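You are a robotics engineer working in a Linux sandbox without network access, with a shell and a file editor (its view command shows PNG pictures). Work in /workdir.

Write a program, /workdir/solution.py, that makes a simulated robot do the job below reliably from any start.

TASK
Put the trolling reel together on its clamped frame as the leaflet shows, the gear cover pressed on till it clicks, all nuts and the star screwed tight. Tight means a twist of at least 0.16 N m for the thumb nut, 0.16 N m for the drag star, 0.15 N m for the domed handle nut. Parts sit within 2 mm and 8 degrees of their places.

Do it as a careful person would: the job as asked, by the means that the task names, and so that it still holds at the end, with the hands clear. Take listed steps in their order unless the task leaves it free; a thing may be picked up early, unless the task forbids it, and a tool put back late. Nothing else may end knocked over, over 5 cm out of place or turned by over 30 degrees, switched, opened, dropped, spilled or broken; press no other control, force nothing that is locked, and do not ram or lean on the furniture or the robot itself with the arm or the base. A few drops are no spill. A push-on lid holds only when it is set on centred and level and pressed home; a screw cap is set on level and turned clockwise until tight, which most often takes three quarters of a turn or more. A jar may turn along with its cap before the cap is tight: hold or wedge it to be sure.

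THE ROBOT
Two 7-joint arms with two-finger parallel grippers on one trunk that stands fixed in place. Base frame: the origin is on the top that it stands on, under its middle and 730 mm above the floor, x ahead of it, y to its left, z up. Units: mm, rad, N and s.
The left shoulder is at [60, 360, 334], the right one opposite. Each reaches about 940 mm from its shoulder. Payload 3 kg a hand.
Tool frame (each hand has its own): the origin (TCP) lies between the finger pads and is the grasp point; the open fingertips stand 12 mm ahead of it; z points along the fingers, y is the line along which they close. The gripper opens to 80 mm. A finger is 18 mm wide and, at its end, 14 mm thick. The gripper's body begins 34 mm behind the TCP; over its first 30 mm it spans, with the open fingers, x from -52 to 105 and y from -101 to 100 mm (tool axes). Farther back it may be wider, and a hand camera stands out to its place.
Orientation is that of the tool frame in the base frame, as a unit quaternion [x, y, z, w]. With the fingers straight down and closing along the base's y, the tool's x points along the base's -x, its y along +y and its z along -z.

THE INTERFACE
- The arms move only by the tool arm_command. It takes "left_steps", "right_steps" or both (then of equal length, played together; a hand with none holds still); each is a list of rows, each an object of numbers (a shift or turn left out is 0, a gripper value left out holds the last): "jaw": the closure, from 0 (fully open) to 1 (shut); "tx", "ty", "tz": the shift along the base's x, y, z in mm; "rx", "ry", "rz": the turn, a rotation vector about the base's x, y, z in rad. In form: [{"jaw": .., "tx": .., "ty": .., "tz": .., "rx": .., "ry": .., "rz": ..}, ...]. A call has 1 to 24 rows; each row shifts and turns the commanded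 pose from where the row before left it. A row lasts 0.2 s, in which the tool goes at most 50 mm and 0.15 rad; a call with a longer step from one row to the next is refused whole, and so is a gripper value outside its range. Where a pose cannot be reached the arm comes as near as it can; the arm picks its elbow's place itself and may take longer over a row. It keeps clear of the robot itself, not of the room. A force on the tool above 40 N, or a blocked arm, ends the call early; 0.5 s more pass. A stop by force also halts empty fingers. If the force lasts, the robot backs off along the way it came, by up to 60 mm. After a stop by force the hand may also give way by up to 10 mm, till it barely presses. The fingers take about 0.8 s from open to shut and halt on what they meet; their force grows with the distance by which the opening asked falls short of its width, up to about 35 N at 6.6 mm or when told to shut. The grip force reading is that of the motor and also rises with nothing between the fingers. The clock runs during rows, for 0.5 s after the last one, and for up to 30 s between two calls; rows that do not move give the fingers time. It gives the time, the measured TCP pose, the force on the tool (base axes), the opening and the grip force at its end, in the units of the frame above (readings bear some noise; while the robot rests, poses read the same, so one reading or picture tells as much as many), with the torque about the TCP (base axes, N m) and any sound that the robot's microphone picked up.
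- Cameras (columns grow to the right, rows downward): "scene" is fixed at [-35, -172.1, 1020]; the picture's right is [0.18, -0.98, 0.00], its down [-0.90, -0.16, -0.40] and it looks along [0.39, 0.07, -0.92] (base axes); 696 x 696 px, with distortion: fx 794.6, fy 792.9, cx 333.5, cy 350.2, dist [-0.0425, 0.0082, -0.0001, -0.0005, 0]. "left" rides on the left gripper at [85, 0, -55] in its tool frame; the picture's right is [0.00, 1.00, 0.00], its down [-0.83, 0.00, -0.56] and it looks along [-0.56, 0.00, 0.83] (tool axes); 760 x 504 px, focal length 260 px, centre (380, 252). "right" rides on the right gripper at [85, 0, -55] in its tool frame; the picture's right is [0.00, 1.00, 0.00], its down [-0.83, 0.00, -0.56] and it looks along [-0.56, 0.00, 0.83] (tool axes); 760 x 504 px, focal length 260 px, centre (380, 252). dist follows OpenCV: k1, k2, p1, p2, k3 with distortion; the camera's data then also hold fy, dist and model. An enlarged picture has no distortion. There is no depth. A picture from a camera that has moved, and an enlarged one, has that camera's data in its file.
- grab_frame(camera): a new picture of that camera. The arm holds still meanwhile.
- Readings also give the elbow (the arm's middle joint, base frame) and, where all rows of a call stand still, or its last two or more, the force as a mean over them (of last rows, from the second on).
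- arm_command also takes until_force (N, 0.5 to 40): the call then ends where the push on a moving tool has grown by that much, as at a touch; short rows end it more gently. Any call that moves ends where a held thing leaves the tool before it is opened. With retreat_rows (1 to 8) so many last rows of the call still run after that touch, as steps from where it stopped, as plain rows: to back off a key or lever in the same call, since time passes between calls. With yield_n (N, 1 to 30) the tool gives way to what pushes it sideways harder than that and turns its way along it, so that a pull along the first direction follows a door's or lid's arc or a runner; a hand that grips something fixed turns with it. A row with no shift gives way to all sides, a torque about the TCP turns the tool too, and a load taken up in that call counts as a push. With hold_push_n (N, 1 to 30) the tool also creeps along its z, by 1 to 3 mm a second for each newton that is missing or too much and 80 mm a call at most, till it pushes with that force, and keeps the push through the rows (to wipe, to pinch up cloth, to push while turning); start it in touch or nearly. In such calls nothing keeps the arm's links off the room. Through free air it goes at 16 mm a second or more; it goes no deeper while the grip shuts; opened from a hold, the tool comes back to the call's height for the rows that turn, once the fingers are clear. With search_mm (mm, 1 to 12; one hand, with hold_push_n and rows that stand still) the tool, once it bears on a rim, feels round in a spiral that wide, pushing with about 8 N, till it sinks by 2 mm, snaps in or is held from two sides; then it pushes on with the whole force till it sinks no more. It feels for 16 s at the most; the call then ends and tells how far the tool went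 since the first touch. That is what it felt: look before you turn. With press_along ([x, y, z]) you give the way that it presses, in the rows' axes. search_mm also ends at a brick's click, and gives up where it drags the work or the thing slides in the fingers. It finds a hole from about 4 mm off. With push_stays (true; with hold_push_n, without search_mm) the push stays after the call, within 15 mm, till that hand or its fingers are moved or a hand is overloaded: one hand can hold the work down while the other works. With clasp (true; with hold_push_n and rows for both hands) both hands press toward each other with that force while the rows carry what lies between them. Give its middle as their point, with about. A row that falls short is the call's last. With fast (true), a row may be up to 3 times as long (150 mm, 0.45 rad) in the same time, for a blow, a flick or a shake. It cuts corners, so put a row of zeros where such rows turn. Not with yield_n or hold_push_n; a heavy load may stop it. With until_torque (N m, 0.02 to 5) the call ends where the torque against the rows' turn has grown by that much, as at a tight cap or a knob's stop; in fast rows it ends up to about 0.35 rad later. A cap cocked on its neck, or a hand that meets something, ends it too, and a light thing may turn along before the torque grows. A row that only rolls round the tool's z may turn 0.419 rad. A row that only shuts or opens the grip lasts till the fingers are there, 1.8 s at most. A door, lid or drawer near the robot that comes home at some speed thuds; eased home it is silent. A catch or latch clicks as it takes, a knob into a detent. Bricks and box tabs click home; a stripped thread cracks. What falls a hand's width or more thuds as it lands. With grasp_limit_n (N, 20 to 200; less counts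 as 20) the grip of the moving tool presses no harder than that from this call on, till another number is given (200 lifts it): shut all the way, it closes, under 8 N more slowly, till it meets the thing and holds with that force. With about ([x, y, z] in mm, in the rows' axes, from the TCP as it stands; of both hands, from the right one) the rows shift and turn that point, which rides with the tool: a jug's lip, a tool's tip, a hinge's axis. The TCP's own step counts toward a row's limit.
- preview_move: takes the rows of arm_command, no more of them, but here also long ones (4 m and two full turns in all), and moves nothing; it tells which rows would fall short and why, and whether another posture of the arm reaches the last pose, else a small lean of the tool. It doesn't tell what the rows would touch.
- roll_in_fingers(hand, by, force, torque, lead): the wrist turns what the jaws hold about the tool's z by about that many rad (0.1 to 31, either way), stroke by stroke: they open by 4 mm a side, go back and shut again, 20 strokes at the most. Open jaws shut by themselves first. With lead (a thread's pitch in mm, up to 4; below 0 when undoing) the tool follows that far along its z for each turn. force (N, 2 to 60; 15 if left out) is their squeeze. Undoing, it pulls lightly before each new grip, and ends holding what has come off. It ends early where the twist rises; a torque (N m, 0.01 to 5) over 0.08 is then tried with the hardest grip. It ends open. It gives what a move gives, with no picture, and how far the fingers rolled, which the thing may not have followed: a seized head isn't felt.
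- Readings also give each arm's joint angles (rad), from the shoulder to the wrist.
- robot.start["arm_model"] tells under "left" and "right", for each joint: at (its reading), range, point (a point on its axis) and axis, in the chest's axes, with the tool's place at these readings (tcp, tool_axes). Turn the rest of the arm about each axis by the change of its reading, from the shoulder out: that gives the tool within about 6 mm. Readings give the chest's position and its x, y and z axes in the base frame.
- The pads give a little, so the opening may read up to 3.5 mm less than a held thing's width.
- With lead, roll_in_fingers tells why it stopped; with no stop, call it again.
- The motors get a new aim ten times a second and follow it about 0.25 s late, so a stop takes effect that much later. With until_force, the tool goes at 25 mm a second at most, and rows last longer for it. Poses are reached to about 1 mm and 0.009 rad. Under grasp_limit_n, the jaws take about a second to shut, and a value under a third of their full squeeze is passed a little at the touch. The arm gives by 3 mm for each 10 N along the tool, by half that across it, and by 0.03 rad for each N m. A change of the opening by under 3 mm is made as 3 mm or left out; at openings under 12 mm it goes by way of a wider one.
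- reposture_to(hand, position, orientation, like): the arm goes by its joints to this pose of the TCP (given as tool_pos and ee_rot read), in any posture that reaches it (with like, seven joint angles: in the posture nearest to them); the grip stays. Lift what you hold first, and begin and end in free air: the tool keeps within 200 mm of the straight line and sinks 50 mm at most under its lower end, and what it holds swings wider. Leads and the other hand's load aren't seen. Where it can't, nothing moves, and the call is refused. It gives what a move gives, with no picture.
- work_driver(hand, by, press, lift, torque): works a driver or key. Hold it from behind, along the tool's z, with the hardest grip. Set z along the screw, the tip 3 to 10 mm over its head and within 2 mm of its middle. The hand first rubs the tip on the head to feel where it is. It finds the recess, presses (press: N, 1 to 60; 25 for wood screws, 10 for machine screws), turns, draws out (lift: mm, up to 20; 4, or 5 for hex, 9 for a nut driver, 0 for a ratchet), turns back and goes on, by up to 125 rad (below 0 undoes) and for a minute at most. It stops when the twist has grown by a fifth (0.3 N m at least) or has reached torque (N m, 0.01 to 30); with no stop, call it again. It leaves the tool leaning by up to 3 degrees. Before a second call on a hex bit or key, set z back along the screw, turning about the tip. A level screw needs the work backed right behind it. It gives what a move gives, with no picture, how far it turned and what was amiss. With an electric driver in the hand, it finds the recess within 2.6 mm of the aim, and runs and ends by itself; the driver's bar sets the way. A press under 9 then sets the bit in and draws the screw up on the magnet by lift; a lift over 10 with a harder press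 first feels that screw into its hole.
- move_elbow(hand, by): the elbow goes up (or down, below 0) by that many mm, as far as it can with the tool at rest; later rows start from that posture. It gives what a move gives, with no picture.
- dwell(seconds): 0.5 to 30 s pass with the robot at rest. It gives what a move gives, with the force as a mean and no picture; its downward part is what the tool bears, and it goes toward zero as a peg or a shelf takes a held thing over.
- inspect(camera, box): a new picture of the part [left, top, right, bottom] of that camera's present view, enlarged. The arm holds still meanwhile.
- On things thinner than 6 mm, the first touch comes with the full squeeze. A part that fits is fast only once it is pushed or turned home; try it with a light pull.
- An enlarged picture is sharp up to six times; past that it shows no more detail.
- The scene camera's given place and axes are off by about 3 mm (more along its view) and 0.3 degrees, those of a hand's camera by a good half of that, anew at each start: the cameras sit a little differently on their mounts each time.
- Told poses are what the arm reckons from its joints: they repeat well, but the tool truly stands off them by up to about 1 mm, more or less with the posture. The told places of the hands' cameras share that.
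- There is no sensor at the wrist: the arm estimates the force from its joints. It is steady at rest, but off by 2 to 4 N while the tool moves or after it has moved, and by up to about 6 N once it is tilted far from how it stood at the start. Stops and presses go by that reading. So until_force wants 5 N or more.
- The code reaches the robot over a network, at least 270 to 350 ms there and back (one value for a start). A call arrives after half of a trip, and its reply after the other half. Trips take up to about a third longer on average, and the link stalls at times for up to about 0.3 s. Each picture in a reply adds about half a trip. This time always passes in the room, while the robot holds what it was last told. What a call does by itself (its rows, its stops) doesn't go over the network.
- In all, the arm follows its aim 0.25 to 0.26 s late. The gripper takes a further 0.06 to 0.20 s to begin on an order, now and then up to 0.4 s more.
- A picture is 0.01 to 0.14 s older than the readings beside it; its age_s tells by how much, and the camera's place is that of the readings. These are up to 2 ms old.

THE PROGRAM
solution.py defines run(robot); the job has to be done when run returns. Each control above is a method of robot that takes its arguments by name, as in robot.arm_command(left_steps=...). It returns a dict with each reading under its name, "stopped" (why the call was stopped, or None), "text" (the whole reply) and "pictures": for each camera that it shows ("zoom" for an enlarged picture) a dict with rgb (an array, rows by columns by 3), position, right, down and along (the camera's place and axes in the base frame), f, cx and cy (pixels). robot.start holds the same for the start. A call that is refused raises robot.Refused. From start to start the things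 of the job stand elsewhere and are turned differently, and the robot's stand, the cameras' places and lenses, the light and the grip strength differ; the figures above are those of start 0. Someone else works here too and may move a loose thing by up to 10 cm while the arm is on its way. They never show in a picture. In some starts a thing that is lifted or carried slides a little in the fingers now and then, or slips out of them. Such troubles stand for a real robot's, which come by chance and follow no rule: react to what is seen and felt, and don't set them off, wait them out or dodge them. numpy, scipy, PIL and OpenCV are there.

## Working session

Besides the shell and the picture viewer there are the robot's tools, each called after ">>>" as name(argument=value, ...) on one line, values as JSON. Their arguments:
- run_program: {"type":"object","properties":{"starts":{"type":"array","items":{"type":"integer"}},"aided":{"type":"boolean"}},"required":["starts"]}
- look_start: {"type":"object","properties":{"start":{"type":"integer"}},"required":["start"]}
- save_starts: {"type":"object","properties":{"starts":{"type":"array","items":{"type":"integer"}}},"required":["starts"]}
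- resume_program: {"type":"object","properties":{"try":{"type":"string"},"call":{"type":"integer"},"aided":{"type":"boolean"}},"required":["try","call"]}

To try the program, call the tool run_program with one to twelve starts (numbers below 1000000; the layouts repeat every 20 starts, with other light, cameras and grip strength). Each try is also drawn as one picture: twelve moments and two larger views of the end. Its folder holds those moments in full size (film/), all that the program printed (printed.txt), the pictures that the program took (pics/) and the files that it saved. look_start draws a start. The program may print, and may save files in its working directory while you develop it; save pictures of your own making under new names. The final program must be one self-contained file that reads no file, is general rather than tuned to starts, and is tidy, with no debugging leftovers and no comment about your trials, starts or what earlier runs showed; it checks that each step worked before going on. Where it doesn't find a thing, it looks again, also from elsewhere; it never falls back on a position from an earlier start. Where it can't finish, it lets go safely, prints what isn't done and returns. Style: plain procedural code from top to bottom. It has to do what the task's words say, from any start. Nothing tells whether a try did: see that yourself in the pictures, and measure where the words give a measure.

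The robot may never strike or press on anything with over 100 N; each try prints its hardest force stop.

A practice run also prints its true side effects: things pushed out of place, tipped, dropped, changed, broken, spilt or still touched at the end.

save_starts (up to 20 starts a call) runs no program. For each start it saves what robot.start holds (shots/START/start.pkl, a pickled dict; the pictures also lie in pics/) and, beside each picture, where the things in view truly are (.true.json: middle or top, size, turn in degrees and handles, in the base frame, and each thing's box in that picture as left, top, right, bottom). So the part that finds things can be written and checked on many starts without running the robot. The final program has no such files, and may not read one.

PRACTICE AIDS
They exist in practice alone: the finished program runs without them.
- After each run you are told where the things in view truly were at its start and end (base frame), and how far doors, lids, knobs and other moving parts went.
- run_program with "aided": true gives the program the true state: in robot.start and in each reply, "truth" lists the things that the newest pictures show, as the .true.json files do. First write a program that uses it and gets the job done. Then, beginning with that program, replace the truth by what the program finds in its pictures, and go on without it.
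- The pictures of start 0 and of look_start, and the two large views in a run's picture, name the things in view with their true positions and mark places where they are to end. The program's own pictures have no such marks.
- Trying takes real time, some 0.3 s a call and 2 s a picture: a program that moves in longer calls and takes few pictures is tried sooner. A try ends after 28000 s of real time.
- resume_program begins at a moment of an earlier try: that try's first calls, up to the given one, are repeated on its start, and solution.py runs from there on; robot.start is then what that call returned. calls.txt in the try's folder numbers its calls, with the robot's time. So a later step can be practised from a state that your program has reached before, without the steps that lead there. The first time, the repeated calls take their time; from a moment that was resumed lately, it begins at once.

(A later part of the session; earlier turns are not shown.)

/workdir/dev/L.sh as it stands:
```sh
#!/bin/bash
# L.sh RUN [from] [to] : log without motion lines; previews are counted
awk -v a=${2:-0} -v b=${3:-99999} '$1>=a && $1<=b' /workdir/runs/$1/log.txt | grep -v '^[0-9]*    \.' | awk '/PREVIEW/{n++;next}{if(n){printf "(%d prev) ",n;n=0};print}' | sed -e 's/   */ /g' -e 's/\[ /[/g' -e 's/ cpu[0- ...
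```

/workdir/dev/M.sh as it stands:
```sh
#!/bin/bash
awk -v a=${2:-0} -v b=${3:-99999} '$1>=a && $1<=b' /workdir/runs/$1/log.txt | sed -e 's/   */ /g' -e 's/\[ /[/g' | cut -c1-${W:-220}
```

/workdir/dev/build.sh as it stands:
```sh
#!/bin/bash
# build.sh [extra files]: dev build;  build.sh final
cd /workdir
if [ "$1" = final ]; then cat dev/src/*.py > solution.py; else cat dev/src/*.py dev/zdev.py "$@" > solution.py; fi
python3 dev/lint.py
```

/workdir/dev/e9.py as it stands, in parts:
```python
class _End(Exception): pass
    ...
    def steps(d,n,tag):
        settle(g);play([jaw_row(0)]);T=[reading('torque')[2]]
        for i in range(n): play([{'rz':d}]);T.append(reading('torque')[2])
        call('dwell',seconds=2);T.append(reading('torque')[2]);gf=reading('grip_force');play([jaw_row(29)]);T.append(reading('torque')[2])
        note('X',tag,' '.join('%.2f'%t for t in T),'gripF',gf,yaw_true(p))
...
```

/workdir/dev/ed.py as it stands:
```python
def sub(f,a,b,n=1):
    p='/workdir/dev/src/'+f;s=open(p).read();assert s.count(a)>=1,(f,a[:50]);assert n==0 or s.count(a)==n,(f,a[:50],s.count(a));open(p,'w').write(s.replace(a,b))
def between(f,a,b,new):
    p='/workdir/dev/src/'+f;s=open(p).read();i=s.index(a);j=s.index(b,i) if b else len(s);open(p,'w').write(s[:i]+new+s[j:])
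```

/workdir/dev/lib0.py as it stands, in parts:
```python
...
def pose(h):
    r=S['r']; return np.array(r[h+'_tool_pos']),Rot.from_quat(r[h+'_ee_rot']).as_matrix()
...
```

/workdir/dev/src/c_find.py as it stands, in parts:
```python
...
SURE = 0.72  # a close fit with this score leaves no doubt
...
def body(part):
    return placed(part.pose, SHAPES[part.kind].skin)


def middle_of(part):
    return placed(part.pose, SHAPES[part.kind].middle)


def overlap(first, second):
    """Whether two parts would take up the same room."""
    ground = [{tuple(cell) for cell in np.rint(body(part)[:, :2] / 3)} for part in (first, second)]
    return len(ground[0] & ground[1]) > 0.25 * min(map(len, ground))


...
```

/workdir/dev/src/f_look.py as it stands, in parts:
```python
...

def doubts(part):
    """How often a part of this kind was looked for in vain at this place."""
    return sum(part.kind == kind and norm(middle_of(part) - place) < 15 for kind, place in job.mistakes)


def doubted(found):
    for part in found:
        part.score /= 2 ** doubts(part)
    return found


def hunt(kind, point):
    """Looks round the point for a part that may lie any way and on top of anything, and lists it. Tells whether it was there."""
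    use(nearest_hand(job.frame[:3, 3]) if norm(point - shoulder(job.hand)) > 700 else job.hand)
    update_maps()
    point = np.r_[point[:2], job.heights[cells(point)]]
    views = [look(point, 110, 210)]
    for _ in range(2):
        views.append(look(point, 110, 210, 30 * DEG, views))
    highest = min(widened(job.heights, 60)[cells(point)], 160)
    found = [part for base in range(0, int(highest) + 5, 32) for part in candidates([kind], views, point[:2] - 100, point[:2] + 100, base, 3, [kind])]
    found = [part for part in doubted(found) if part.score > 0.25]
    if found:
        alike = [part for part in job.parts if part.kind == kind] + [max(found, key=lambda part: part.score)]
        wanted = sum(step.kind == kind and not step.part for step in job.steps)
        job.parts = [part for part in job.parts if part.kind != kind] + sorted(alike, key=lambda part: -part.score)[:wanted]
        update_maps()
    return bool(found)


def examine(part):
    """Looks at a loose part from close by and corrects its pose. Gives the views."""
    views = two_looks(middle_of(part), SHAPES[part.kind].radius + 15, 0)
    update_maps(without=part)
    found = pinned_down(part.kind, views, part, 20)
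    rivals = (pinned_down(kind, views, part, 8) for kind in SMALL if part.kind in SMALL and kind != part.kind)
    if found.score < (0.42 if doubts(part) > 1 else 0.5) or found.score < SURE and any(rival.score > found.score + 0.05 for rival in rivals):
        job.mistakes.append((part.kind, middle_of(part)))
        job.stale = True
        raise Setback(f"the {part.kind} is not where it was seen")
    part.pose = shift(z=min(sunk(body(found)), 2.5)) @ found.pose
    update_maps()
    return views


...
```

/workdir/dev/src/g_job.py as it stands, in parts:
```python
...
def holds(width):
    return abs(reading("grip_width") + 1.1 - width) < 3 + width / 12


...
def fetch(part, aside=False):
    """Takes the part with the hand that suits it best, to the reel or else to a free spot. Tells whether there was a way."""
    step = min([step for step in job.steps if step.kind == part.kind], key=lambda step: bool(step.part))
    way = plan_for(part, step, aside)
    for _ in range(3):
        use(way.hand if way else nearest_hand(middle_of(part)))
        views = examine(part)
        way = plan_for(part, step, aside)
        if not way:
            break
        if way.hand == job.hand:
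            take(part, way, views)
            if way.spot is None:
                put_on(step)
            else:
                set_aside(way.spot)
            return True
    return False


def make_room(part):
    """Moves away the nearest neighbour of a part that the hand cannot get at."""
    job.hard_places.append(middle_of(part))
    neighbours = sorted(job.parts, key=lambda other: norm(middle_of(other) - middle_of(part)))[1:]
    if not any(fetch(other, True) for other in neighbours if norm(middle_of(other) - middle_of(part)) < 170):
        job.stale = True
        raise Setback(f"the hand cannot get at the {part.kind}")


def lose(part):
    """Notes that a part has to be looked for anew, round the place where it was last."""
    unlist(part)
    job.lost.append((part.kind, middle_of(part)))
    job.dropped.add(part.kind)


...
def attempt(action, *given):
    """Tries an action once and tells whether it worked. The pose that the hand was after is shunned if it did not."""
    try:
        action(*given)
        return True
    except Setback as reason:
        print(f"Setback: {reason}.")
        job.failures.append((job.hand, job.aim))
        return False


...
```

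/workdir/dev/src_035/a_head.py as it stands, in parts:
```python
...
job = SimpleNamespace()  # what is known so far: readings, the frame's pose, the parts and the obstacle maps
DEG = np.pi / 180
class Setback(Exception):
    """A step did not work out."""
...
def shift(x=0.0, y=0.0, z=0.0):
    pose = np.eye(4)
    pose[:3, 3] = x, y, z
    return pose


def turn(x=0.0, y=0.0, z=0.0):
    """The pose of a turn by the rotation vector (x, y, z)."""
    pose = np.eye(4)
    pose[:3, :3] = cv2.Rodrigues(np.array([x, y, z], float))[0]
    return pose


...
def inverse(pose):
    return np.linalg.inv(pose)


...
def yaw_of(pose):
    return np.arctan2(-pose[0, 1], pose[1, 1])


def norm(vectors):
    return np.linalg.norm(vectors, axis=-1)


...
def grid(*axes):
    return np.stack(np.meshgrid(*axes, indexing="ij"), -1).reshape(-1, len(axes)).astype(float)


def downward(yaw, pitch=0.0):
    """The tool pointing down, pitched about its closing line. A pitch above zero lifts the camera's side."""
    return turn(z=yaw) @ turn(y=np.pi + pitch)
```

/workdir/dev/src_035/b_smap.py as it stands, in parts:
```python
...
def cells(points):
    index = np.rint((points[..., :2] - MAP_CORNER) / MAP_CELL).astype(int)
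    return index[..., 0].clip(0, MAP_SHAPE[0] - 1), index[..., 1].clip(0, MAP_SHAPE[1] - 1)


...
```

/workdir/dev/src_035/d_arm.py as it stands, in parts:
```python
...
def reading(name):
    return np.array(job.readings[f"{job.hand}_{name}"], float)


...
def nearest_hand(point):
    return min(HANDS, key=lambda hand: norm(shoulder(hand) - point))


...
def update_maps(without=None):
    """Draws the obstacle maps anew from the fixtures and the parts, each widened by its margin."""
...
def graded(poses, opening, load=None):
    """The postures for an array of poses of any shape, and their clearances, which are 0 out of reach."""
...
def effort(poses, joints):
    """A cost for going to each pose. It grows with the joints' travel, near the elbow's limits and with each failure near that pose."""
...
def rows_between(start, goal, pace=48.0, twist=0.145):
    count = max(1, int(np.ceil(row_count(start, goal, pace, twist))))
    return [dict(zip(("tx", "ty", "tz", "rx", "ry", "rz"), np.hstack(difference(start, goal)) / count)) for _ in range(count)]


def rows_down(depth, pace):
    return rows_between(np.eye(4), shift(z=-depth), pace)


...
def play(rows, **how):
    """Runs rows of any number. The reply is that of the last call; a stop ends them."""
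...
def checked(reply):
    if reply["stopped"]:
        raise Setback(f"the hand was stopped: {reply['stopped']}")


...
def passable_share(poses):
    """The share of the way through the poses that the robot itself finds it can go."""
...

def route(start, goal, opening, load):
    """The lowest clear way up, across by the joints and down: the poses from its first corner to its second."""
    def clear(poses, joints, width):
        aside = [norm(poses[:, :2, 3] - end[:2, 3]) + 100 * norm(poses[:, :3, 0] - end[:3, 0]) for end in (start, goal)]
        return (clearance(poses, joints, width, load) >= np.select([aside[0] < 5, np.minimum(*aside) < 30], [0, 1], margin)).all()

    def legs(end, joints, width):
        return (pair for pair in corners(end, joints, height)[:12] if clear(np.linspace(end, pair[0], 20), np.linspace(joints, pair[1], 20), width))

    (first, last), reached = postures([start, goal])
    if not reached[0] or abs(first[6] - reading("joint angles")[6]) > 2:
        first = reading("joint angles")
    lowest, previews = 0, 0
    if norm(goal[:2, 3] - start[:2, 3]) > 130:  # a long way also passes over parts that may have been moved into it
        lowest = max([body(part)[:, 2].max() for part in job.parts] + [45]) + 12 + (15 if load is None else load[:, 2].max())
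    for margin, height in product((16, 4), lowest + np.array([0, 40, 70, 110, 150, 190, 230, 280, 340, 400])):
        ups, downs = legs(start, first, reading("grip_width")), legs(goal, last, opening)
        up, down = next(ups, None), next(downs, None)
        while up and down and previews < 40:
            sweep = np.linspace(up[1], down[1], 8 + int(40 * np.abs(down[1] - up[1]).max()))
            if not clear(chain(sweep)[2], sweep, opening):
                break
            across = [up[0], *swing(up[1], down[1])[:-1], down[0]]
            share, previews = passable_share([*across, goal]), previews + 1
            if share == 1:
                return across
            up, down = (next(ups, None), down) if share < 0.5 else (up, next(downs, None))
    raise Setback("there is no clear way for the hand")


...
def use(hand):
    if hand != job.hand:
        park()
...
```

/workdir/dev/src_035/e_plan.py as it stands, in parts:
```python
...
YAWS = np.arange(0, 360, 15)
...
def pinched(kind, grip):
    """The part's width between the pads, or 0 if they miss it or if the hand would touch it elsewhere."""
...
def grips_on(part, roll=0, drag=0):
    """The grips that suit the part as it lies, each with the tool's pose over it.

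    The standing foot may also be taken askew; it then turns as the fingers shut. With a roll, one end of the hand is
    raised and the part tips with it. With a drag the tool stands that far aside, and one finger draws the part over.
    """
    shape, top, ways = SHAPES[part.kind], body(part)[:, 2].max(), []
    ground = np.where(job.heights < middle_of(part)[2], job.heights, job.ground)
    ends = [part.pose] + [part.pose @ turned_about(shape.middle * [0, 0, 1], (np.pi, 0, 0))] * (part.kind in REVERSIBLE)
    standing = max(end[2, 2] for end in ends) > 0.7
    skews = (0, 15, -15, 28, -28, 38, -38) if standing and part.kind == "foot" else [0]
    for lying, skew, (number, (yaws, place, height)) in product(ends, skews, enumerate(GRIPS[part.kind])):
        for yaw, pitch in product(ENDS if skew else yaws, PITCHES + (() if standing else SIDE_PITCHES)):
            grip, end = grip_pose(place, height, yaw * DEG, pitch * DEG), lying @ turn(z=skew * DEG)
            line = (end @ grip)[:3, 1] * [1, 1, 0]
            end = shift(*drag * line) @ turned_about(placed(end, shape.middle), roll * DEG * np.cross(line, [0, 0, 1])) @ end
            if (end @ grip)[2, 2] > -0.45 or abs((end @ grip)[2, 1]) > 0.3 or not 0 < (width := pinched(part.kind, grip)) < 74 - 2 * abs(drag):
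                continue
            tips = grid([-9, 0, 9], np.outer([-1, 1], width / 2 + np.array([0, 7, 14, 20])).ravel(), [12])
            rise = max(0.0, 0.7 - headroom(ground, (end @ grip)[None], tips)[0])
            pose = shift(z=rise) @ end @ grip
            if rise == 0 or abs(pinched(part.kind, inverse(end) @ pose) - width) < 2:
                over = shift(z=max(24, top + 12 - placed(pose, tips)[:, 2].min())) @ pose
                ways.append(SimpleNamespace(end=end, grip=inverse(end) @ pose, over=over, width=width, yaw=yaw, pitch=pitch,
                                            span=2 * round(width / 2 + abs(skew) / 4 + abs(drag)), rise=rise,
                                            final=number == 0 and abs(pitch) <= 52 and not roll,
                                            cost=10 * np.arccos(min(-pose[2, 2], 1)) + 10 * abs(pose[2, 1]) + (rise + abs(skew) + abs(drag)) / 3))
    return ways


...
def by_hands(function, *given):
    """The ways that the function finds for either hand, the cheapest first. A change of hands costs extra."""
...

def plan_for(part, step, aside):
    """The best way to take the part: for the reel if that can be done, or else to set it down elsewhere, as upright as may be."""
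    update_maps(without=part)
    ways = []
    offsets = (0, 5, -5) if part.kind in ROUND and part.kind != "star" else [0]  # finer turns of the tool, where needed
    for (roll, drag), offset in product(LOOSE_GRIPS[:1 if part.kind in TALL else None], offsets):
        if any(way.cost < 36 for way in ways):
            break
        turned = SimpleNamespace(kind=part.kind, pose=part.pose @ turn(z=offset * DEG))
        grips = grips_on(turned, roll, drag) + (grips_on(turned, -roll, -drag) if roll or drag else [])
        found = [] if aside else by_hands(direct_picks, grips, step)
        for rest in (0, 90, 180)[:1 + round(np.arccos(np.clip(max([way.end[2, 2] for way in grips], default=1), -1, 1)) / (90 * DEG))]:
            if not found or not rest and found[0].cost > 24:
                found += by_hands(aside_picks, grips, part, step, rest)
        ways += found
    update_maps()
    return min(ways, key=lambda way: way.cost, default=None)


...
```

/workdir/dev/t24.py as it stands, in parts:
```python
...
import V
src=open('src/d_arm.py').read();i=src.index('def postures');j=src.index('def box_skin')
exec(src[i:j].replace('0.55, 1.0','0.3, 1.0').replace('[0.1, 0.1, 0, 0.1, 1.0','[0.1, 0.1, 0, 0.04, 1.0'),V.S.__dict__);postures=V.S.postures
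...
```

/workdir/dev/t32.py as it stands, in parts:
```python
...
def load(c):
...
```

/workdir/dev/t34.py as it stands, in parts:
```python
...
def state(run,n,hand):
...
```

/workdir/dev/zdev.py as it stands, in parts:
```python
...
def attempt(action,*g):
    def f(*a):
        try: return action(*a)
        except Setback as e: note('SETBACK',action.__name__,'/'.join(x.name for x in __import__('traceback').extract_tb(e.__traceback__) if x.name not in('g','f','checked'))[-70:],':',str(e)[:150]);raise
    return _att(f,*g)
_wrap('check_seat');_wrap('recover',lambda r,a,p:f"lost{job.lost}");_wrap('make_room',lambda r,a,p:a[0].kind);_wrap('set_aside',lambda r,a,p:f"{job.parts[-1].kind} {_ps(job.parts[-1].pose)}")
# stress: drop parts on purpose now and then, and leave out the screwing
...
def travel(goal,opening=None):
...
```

```bash
cd /workdir/dev && cat > /tmp/e.py <<'EOF'
from ed import *
# 1 a hold needs force
sub('g_job.py','''    return abs(reading("grip_width") + 1.1 - width) < 3 + width / 12
''','''    return abs(reading("grip_width") + 1.1 - width) < 3 + width / 12 and reading("grip_force") > 10
''')
# 2 lying parts are pinched at their full width
sub('e_plan.py','''            if rise == 0 or abs(pinched(part.kind, inverse(end) @ pose) - width) < 2:
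''','''            shallow = pose if standing else pose @ shift(z=-2)  # on what lies, the pads have to reach past the widest place
            if rise == 0 or abs(pinched(part.kind, inverse(end) @ shallow) - width) < (2 if standing else 1):
''')
# 3 doubts by how badly the part fitted
between('f_look.py','def doubts(part):','def hunt(','''def doubts(part):
    """How well a part of this kind fitted each time that it was looked for in vain at this place."""
    return [score for kind, place, score in job.mistakes if kind == part.kind and norm(middle_of(part) - place) < 15]


def doubted(found):
    for part in found:
        part.score *= np.prod(np.divide(doubts(part), 0.56) ** 2)
    return found


''')
sub('f_look.py','''    if found.score < (0.42 if doubts(part) > 1 else 0.5) or found.score < SURE and any(rival.score > found.score + 0.05 for rival in rivals):
        job.mistakes.append((part.kind, middle_of(part)))
''','''    if found.score < SURE and any(rival.score > found.score + 0.05 for rival in rivals):
        found.score /= 2
    if found.score < 0.5 - 0.04 * len(doubts(part)[:2]):
        job.mistakes.append((part.kind, middle_of(part), found.score))
''')
# 4 loyalty, barred goals
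sub('e_plan.py','''def plan_for(part, step, aside):
    """The best way to take the part: for the reel if that can be done, or else to set it down elsewhere, as upright as may be."""
''','''def plan_for(part, step, aside, change=0):
    """The best way to take the part: for the reel if that can be done, or else to set it down elsewhere, as upright as may be.

    The change is the extra cost of going over to the other hand.
    """
    def cost(way):
        return way.cost + change * (way.hand != job.hand)

''')
sub('e_plan.py','''        if any(way.cost < 36 for way in ways):''','''        if any(cost(way) < 36 for way in ways):''')
sub('e_plan.py','''    return min(ways, key=lambda way: way.cost, default=None)
''','''    way = min(ways, key=cost, default=None)
    if way and way.hand == job.hand and (is_barred(way.over) or is_barred(way.end @ way.grip)):
        return plan_for(part, step, aside, change)
    return way


def slides(part):
    """The ways to draw the part to a more open place with the shut fingers on its top, the cheapest first."""
    points, middle, moves = body(part), middle_of(part), []
    tops, bottom = points[points[:, 2] > points[:, 2].max() - 1], points[:, 2].min()
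    crowding = cv2.GaussianBlur((job.heights - bottom).clip(0, 60), (0, 0), 12)
    for bearing, length in grid(YAWS * DEG, (20, 40, 60)):
        move = length * turn(z=bearing)[:3, 0]
        swept = points + np.linspace(0, move, 12)[:, None]
        caught = (job.heights[cells(swept)] > swept[..., 2] + 1.5).mean(1)
        if caught.max() < caught[0] + 0.03 and job.maps[2][cells(middle + move)] > bottom - 10:
            moves.append(move)
    top, found = tops[norm(tops - tops.mean(0)).argmin()], []
    touches = np.array([shift(*top) @ downward(yaw * DEG, pitch * DEG) @ shift(x + 9 * np.sign(pitch), y, -12) for yaw, (pitch, x, y)
                        in product(YAWS, [(0, -6, 0), (0, 6, 0), *product((0, 20, -20, 38, -38, 52), [0], (0, -8, 8))])])
    touches = touches[graded(touches, 1)[1] > 0]
    for move in sorted(moves, key=lambda move: crowding[cells(middle + move)])[:8 * bool(len(touches))]:
        poses = np.array([[shift(*aside) @ touch for aside in ((0, 0, 25), 0 * move, move / 2, move)] for touch in touches])
        joints, grade = graded(poses, 1)
        costs = effort(poses[:, 0], joints[:, 0]) + 10 / grade.min(1).clip(1, 8) + 10 * np.arccos(-touches[:, 2, 2].clip(-1))
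        found += [SimpleNamespace(over=over, move=move, cost=cost + 2 * crowding[cells(middle + move)])
                  for over, cost, margins in zip(poses[:, 0], costs, grade) if margins.min()]
    return sorted(found, key=lambda way: way.cost)
''')
sub('d_arm.py','''def route(start, goal''','''def is_barred(pose):
    """Whether the robot itself finds no clear posture for the pose."""
    try:
        passable_share([pose])
        return False
    except Setback:
        return True


def route(start, goal''')
sub('g_job.py','''    way = plan_for(part, step, aside)
    for _ in range(3):
        use(way.hand if way else nearest_hand(middle_of(part)))
        views = examine(part)
        way = plan_for(part, step, aside)
''','''    for other in [other for other in job.parts if middle_of(other)[2] > middle_of(part)[2] + 2 and overlap(part, other)]:
        fetch(other, True)  # it lies on top
    way = plan_for(part, step, aside)
    for _ in range(3):
        use(way.hand if way else nearest_hand(middle_of(part)))
        views = examine(part)
        way = plan_for(part, step, aside, 8)
''')
between('g_job.py','def make_room(part):','def lose(','''def slide(part):
    """Draws the part to a more open place with the fingertips on its top. Tells whether there was a way."""
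    update_maps(without=part)
    ways = by_hands(slides, part)
    update_maps()
    for way in ways[:1]:
        use(way.hand)
        travel(way.over, 1)
        play(rows_down(29, 2), until_force=6)
        play(rows_down(2.5, 3) + rows_between(np.eye(4), shift(*way.move), 4), until_force=25)
        part.pose, part.dropped = shift(*way.move) @ part.pose, True
        job.dropped.add(part.kind)
        checked(play(rows_down(-25, 8)))
        update_maps()
    return bool(ways)


def make_room(part):
    """Moves away the nearest neighbour of a part that the hand cannot get at, or else the part itself."""
    job.hard_places.append(middle_of(part))
    neighbours = sorted(job.parts, key=lambda other: norm(middle_of(other) - middle_of(part)))[1:]
    if not (any(fetch(other, True) for other in neighbours if norm(middle_of(other) - middle_of(part)) < 170) or slide(part)):
        job.stale = True
        raise Setback(f"the hand cannot get at the {part.kind}")


''')
sub('g_job.py','''    except Setback as reason:
        print(f"Setback: {reason}.")''','''    except (Setback, ValueError, IndexError, cv2.error) as reason:  # the last three come of pictures that show nothing of use
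        print(f"Setback: {reason}.")''')
EOF
PYTHONPATH=. python3 /tmp/e.py && sed -i "s/        except Setback as e: note('SETBACK'/        except Exception as e: note('SETBACK' if isinstance(e,Setback) else 'SETBACK CRASH '+repr(e)[:80]/" zdev.py && sed -i "s/^_wrap('check_seat');/_wrap('slide',lambda r,a,p:f\"{a[0].kind} {r} {middle_of(a[0])}\");_wrap('check_seat');/" zdev.py && grep -n "SETBACK" zdev.py | cut -c1-200 && ./build.sh && cat t15.py | head -40; ls ../runs/035_start131/*.pkl ../runs/035_start126/state1[36]*
```

```text
85:        except Exception as e: note('SETBACK' if isinstance(e,Setback) else 'SETBACK CRASH '+repr(e)[:80],action.__name__,'/'.join(x.name for x in __import__('traceback').extract_tb(e.__traceback__
from V import *
import pickle
def setup(n,hand='right'):
    st=pickle.load(open(f'/workdir/shots/{n}/start.pkl','rb'));job.robot.start=st;job.arms=st['arm_model'];job.chest=np.array(st['chest position']);job.hand=hand;job.readings=st
    job.frame=shift(340,FY.get(n,-25),0);job.ground,job.fixed=fixture_map([]),fixture_map(PEGS)
    job.parts=[];job.reel=[SimpleNamespace(kind='frame',pose=job.frame)];update_maps()
../runs/035_start126/state13_1006.pkl
../runs/035_start126/state16_1204.pkl
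../runs/035_start131/state00_85.pkl
../runs/035_start131/state01_200.pkl
../runs/035_start131/state02_303.pkl
```

```bash
cd /workdir/dev && export OMP_NUM_THREADS=1 && cat > t70.py <<'EOF'
from t34 import *
import sys
def show(part,step):
    t=time.time();w=plan_for(part,step,False);print('plan',None if not w else (w.hand,w.yaw,w.pitch,round(w.cost,1),round(w.rise,1),None if w.spot is None else w.spot[:3,3],'slope %.0f'%(np.arcsin((w.end@w.grip)[2,1])/DEG)),'%.1fs'%(time.time()-t))
    t=time.time();update_maps(without=part);ws=by_hands(slides,part);update_maps()
    print('slides',len(ws),[(w.hand,w.move.round(0),round(w.cost,1),w.over[:3,3].round(0),round(yaw_of(w.over)/DEG),round(np.arccos(-w.over[2,2])/DEG)) for w in ws[:2]],'%.1fs'%(time.time()-t))
    return ws
state('035_start131',2,'left');job.mistakes=[]
job.parts=[p for p in job.parts if p.kind!='pillar']
for x,y in ((415,61.5),(475,61.5),(340,61.5),(300,-113)):
    p=SimpleNamespace(kind='pillar',pose=shift(x-28,y,6)@turn(y=np.pi/2),dropped=True,score=.5);job.parts.append(p);update_maps()
    print(x,y);show(p,job.steps[2]);job.parts.pop()
for k,x,y in (('sleeve',340,62),('pinion',330,62),('pinion',60+112,-360+20)):
    p=SimpleNamespace(kind=k,pose=shift(x,y,0),dropped=True,score=.5);job.parts.append(p);update_maps()
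    print(k,x,y);show(p,[s for s in job.steps if s.kind==k][0]);job.parts.pop()
state('035_start126',16,'right');job.mistakes=[]
p=SimpleNamespace(kind='domed nut',pose=shift(333.8,-403.8,94),dropped=True,score=.5);job.parts=[p];update_maps();show(p,job.steps[16])
EOF
python3 t70.py
```

```text
415 61.5
plan None 0.8s
slides 52 [('left', array([40.,  0.,  0.]), np.float64(13.0), array([413.,  68.,  49.]), -90, 0), ('right', array([40.,  0.,  0.]), np.float64(13.4), array([413.,  68.,  49.]), 90, 0)] 1.1s
475 61.5
plan None 0.8s
slides 898 [('left', array([ -0., -60.,   0.]), np.float64(2.6), array([475.,  54.,  49.]), 15, 0), ('left', array([ -0., -60.,   0.]), np.float64(2.6), array([479.,  60.,  49.]), -15, 0)] 6.3s
340 61.5
plan None 0.9s
slides 0 [] 0.6s
300 -113
plan None 0.9s
slides 11 [('left', array([20.,  0.,  0.]), np.float64(34.5), array([ 297., -119.,   49.]), -105, 0), ('left', array([60.,  0.,  0.]), np.float64(34.7), array([ 297., -119.,   49.]), -105, 0)] 0.8s
sleeve 340 62
plan ('right', np.int64(90), 48, np.float64(20.2), np.float64(6.3), None, 'slope 0') 0.9s
slides 24 [('right', array([-60.,   0.,   0.]), np.float64(40.8), array([328.,  62.,  55.]), 90, 52), ('right', array([-60.,   0.,   0.]), np.float64(40.8), array([336.,  62.,  55.]), 90, 52)] 0.8s
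pinion 330 62
plan ('right', np.int64(90), 48, np.float64(20.4), np.float64(6.8), None, 'slope 0') 0.8s
slides 124 [('right', array([-60.,   0.,   0.]), np.float64(30.5), array([340.,  72.,  53.]), 105, 52), ('right', array([-60.,   0.,   0.]), np.float64(30.5), array([326.,  70.,  53.]), 90, 52)] 1.5s
pinion 172 -340
plan ('left', np.int64(45), 52, np.float64(34.9), np.float64(6.2), None, 'slope 0') 28.3s
slides 4 [('left', array([19.,  5.,  0.]), np.float64(30.2), array([ 185., -337.,   53.]), 60, 52), ('left', array([17., 10.,  0.]), np.float64(30.3), array([ 185., -337.,   53.]), 60, 52)] 1.0s
plan None 36.7s
slides 0 [] 0.4s
```

```bash
cd /workdir/dev && export OMP_NUM_THREADS=1 && cat > /tmp/e.py <<'EOF'
from ed import *
between('e_plan.py','''    top, found = tops[norm''','''def shut_in''','''    top, found = tops[norm(tops - tops.mean(0)).argmin()], []
    edges = [(0, 0), (0, 6), (0, -6), *[(pitch, x * np.sign(pitch)) for pitch in (20, -20, 38, -38, 52) for x in (9, 4)]]
    touches = np.array([shift(*top) @ downward(yaw * DEG, pitch * DEG) @ shift(x, y, -12) for (pitch, x), y, yaw in product(edges, (0, -8, 8), YAWS)])
    touches = touches[graded(touches, 1)[1] > 0][:150]
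    for move in sorted(moves, key=lambda move: crowding[cells(middle + move)])[:8 * bool(len(touches))]:
        poses = np.array([[shift(*aside) @ touch for aside in ((0, 0, 25), 0 * move, move / 2, move)] for touch in touches])
        joints, grade = graded(poses, 1)
        costs = (effort(poses[:, 0], joints[:, 0]) + 10 / grade.min(1).clip(1, 8) + norm(touches[:, :3, 3] - top - [0, 0, 12]) / 2
                 + 2 * crowding[cells(middle + move)])
        found += [SimpleNamespace(over=over, move=move, cost=cost) for over, cost, margins in zip(poses[:, 0], costs, grade) if margins.min()]
    return sorted(found, key=lambda way: way.cost)


''')
EOF
PYTHONPATH=. python3 /tmp/e.py && sed -i 's/^state(.035_start126.*//; s/^p=SimpleNamespace(kind=.domed.*//; s/,(.pinion.,60+112,-360+20)//' t70.py && python3 t70.py; ./build.sh; rm -f resume/*; python3 - <<'EOF'
import pickle
d=pickle.load(open('/workdir/runs/035_start131/state02_303.pkl','rb'))
d['job']['mistakes']=[(k,p,0.4) for k,p in d['job']['mistakes']]
print([(p.kind,p.pose[:3,3].round()) for p in d['job']['parts'] if p.kind=='pillar'],d['job']['stale'])
pickle.dump(d,open('/workdir/dev/resume/a.pkl','wb'))
EOF
sed -n '300,305p' ../runs/035_start131/calls.txt | cut -c1-150
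```

```text
415 61.5
plan None 0.7s
slides 130 [('left', array([40.,  0.,  0.]), np.float64(16.0), array([413.,  68.,  49.]), -90, 0), ('right', array([40.,  0.,  0.]), np.float64(16.4), array([413.,  68.,  49.]), 90, 0)] 1.4s
475 61.5
plan None 0.6s
slides 1571 [('left', array([ -0., -60.,   0.]), np.float64(2.6), array([473.,  62.,  49.]), -15, 0), ('left', array([ -0., -60.,   0.]), np.float64(2.6), array([473.,  62.,  49.]), -30, 0)] 7.6s
340 61.5
plan None 0.6s
slides 11 [('right', array([60.,  0.,  0.]), np.float64(36.1), array([338.,  68.,  48.]), 90, 52), ('right', array([60.,  0.,  0.]), np.float64(37.9), array([330.,  68.,  48.]), 90, 52)] 0.6s
300 -113
plan None 0.6s
slides 33 [('left', array([-40.,   0.,   0.]), np.float64(30.2), array([ 300., -123.,   49.]), 45, 0), ('left', array([20.,  0.,  0.]), np.float64(34.6), array([ 304., -121.,   49.]), -105, 0)] 0.8s
sleeve 340 62
plan ('right', np.int64(90), 48, np.float64(20.2), np.float64(6.3), None, 'slope 0') 0.5s
slides 24 [('right', array([-60.,   0.,   0.]), np.float64(34.0), array([336.,  62.,  55.]), 90, 52), ('right', array([60.,  0.,  0.]), np.float64(34.8), array([336.,  62.,  55.]), 90, 52)] 0.6s
pinion 330 62
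plan ('right', np.int64(90), 48, np.float64(20.4), np.float64(6.8), None, 'slope 0') 0.5s
slides 175 [('right', array([-60.,   0.,   0.]), np.float64(23.8), array([334.,  70.,  53.]), 90, 52), ('right', array([-60.,   0.,   0.]), np.float64(26.1), array([340.,  72.,  53.]), 105, 52)] 1.4s
[('pillar', array([444.,  61.,   4.]))] False
300 597.5 s inspect
301 598.6 s preview_move
302 601.0 s arm_command
303 601.3 s inspect
304 603.6 s preview_move
305 604.6 s arm_command
```

```bash
cd /workdir/dev && export OMP_NUM_THREADS=1 && cat > /tmp/e.py <<'EOF'
from ed import *
between('e_plan.py','''def shut_in''','''def screw_grip''','''def pick_costs(part, parts, reel):
    """The costs of all picks of the part, the lowest first, if only these parts lay about and the reel were this one."""
    known, job.parts, job.reel = (job.parts, job.reel), parts, reel
    update_maps(without=part)
    costs = [way.cost for way in by_hands(picks, grips_on(part))]
    job.parts, job.reel = known
    update_maps()
    return costs


def shut_in(part):
    """Whether the part will be much harder to take than now, or in few ways only, once the reel has grown up to its step."""
    before = job.steps[:max(number for number, step in enumerate(job.steps) if step.kind == part.kind)]
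    others = [other for other in job.parts if other.kind == part.kind or all(step.kind != other.kind for step in before)]
    later = pick_costs(part, others, [SimpleNamespace(kind=step.kind, pose=step.seat) for step in before])
    return len(later) < 9 or later[0] > min(pick_costs(part, job.parts, job.reel), default=99) + 4


''')
between('g_job.py','def make_room(part):','def lose(','''def make_room(part):
    """Moves away the nearest neighbour of a part that the hand cannot get at, or the part itself if that is of no use."""
    job.hard_places.append(middle_of(part))
    neighbours = sorted(job.parts, key=lambda other: norm(middle_of(other) - middle_of(part)))[1:]
    if not (not pick_costs(part, [], job.reel) and slide(part)
            or any(fetch(other, True) for other in neighbours if norm(middle_of(other) - middle_of(part)) < 170) or slide(part)):
        job.stale = True
        raise Setback(f"the hand cannot get at the {part.kind}")


''')
EOF
PYTHONPATH=. python3 /tmp/e.py && cat > /tmp/x.py <<'EOF'
_ds=do_step
def do_step(step):
    if step.kind=='spool': raise SystemExit
    return _ds(step)
_run2=run
def run(robot):
    try: _run2(robot)
    except SystemExit: pass
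EOF
./build.sh /tmp/x.py
```

```text
(no output)
```

>>> resume_program(try="035_start131", call=303, aided=true)

```text
start 131: the program ran to its end; ended at 1025 s after 180 calls; force stops 0; side effects: none; picture: runs/036_start131/film.png
truly, at the start (base frame, mm): reel pillar middle [415.0, 100.0, 36.0], turned -90.0 degrees; reel pillar middle [415.0, 165.0, 36.0], turned -90.0 degrees; reel foot middle [484.0, 237.0, 11.0], turned 11.0 degrees; wound reel spool middle [435.0, -357.0, 54.0], turned -93.0 degrees; reel head plate middle [438.0, -212.0, 43.0], turned -93.0 degrees; small pinion middle [473.0, 147.0, 15.0], turned 66.0 degrees; main gear middle [330.0, -347.0, 19.0], turned -90.0 degrees; black drag washer middle [350.0, 100.0, 19.0], turned -90.0 degrees; steel washer middle [288.0, 153.0, 9.0], turned -53.0 degrees; white spacer sleeve middle [221.0, -8.0, 8.0], turned 28.0 degrees; reel handle middle [152.0, -107.0, 15.0], turned 5.0 degrees; thumb nut middle [262.0, 228.0, 7.0], turned -29.0 degrees; thumb nut middle [66.0, 110.0, 7.0], turned -153.0 degrees; thumb nut middle [464.0, 98.0, 15.0], turned 93.0 degrees; gear cover middle [108.0, -27.0, 12.0], turned -109.0 degrees; drag star middle [330.0, -260.0, 19.0], turned -93.0 degrees
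truly, at the end (base frame, mm): reel pillar middle [348.0, -75.0, 58.0], turned -126.0 degrees; reel pillar middle [349.0, 25.0, 58.0], turned -84.0 degrees; reel foot middle [284.0, -25.0, 58.0], turned 90.0 degrees; wound reel spool middle [435.0, -357.0, 54.0], turned -93.0 degrees; reel head plate middle [438.0, -212.0, 43.0], turned -93.0 degrees; small pinion middle [473.0, 147.0, 15.0], turned 66.0 degrees; main gear middle [330.0, -347.0, 19.0], turned -90.0 degrees; black drag washer middle [350.0, 100.0, 19.0], turned -90.0 degrees; white spacer sleeve middle [221.0, -8.0, 8.0], turned 28.0 degrees; reel handle middle [152.0, -107.0, 15.0], turned 5.0 degrees; thumb nut middle [262.0, 228.0, 7.0], turned -29.0 degrees; thumb nut middle [66.0, 110.0, 7.0], turned -153.0 degrees; thumb nut middle [491.0, 111.0, 15.0], turned 92.0 degrees; gear cover middle [108.0, -27.0, 12.0], turned -109.0 degrees; drag star middle [330.0, -260.0, 19.0], turned -93.0 degrees; domed handle nut middle [246.0, -178.0, 17.0], turned -18.0 degrees
Setback: the pillar is not where it was seen.
```

```bash
cd /workdir; W=170 dev/L.sh 036_start131 | cut -c1-170; t=$(grep " slide " runs/036_start131/log.txt | head -1 | cut -d' ' -f1); W=170 dev/M.sh 036_start131 $((t-14)) $t
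```

```text
601 RESUME 2 601.0 601.3
601 plan_for pillar NONE
654 examine pillar* [443.9 59.8 5.9] y178.9 t89.6 up0.0 [0.76] o1 reel pillar[415.0, 61.0, 6.0]y-91.0t90;
654 plan_for pillar NONE
674 slide pillar True [455.9 60.4 6.1]
674 make_room pillar
674 plan_for pillar NONE
683 examine pillar* [466.2 60.3 6. ] y179.1 t89.8 up-0.0 [0.7] o2 reel pillar[437.0, 61.0, 6.0]y-91.0t90;
683 plan_for pillar NONE
683 == STEP 2 pillar call 329
683 plan_for pillar NONE
703 examine pillar* [466.3 60.5 5.8] y179.1 t90.0 up0.0 [0.61] o3 reel pillar[437.0, 61.0, 6.0]y-91.0t90;
703 plan_for pillar NONE
735 slide pillar True [476.9 50.6 5.8]
735 make_room pillar
735 plan_for pillar NONE
748 examine pillar* [427.8 58.7 6.3] y-2.6 t88.8 up-0.0 [0.68] o4 reel pillar[454.0, 58.0, 6.0]y-92.0t90;
748 plan_for pillar NONE
779 slide pillar True [471.3 -0.2 5.8]
779 make_room pillar
779 plan_for pillar right yaw330 pitch-90 open26 cost13.9 spot[133.6 164.7 6. ]
812 best pillar [507.5 -39.1 33.6] y-101.4 t73.1 [0.22] o5
812 SETBACK do_step do_step/do_step/bring/<genexpr>/fetch/examine : the pillar is not where it was seen
822 recover lost[]
858 survey head(440,-213)0.62 spool(436,-358)0.60 star(332,-261)0.60 handle(153,-108)0.48 cover(118,-22)0.51 black(351,100)0.55 steel(290,152)0.57 thumb(493,111)0.53 thum
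858 TRUTH reel pillar[462.0, 45.0, 6.0]y88.0t90; reel foot[284.0, -25.0, 58.0]y90.0t180;
882 hunt pillar at[341.2 -25.6 -0. ] True [463. 44. 6.1]up0.0 0.42 TRUTH reel pillar[462.0, 45.0, 6.0]y88.0t90; reel pillar[349.0, 25.0, 58.0]y-84.0t0;
882 plan_for pillar left yaw15 pitch-75 open26 cost20.4 spot[291.1 -165.8 14. ]
919 examine pillar* [491.2 43.3 5.3] y177.9 t89.2 up0.0 [0.74] o6 reel pillar[462.0, 45.0, 6.0]y88.0t90;
919 plan_for pillar left yaw0 pitch-75 open26 cost20.4 spot[283.9 -178.3 14. ]
942 take pillar hover0.85 all0.75 d[-0. -0.1 -0.3] w10.0/12.0
951 has_slid pillar False d[-0.8 -1.1 -1. ] r[0.1 1.6 -0.4] tight0.91 loose0.91 d[-1. -1.1 -0.7] r[0.1 1.5 -0.4] o7
961 set_aside pillar [284.3 -179.3 12.7] y-14.9 t90.0
961 plan_for pillar left yaw0 pitch-52 open26 cost14.8 spotNone
970 examine pillar* [284.5 -179.7 13.9] y-15.1 t89.8 up-0.0 [0.64] o8 reel pillar[310.0, -186.0, 14.0]y-105.0t90;
970 plan_for pillar left yaw15 pitch-52 open26 cost14.6 spotNone
991 take pillar hover0.92 all0.87 d[-0.2 0.1 -0.5] w10.3/12.0
1000 has_slid pillar False d[0.4 -0.1 -0.8] r[0.3 1.2 -0.4] tight0.97 loose0.98 d[1.3 -0.1 -2.8] r[0.4 5.1 -0.4] o9
1025 seen_on_reel pillar off[-0.5 0.1 -0.8] [349.5 -75.8 29.2] y149.9 t0.0 s0.94 next0.61 o10 reel pillar[348.0, -75.0, 58.0]y-126.0t0;
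1025 do_step DONE pillar real1133
1025 == STEP 3 spool call 483
1025 END real1133 cpu157 mem254
662 . l arm [418.6 59.3 109.2] y-30.3 t0.6 F [-1.2 -0.8 -1.6] Tz0.04 w 0.0 q3 0.41 q7 0.30 
664 . l arm [414.6 66.2 109.4] y-89.7 t0.4 F [-1. -1.8 -2.1] Tz0.08 w 0.0 q3 0.56 q7 -0.68 
666 . l arm [414. 64.4 49.2] y-90.2 t0.5 F [-1.3 -1.2 0.3] Tz0.06 w 0.0 q3 0.38 q7 -0.55 
670 . l arm until_for=6 [414.2 64.2 23.7] y-90.0 t0.4 F [-1.3 -3.1 0.8] Tz0.14 w 0.0 q3 0.31 q7 -0.50 stopped in row 15 (left hand): UF; ~ now lies on the row's line, as 
673 . l arm until_for=25 [453.9 64.4 23.5] y-90.2 t0.2 F [-3.9 -1. 7. ] Tz-0.07 w 0.0 q3 0.32 q7 -0.57 
674 . l arm [453.7 64.8 45.9] y-90.2 t0.4 F [-1. -2.4 -0.3] Tz-0.03 w 0.0 q3 0.37 q7 -0.61 
674 slide pillar True [455.9 60.4 6.1] cpu1.6
674 make_room pillar cpu2.0
674 plan_for pillar NONE cpu0.9
```

```bash
cd /workdir/dev && export OMP_NUM_THREADS=1 && cat > /tmp/e.py <<'EOF'
from ed import *
sub('g_job.py','''        part.pose, part.dropped = shift(*way.move) @ part.pose, True
''','''        part.pose, part.dropped = shift(*way.move / 2) @ part.pose, True  # it may have come all the way, or not at all
''')
EOF
PYTHONPATH=. python3 /tmp/e.py && cat > /tmp/x.py <<'EOF'
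_STRESS.update(drop=0.26,quick=True)
_p2=persist
def persist(action,*g,**k):
    k.setdefault('tries',12)
    return _p2(action,*g,**k)
EOF
rm -f resume/*; ./build.sh /tmp/x.py; rm -rf src_037; cp -r src src_037
```

```text
(no output)
```

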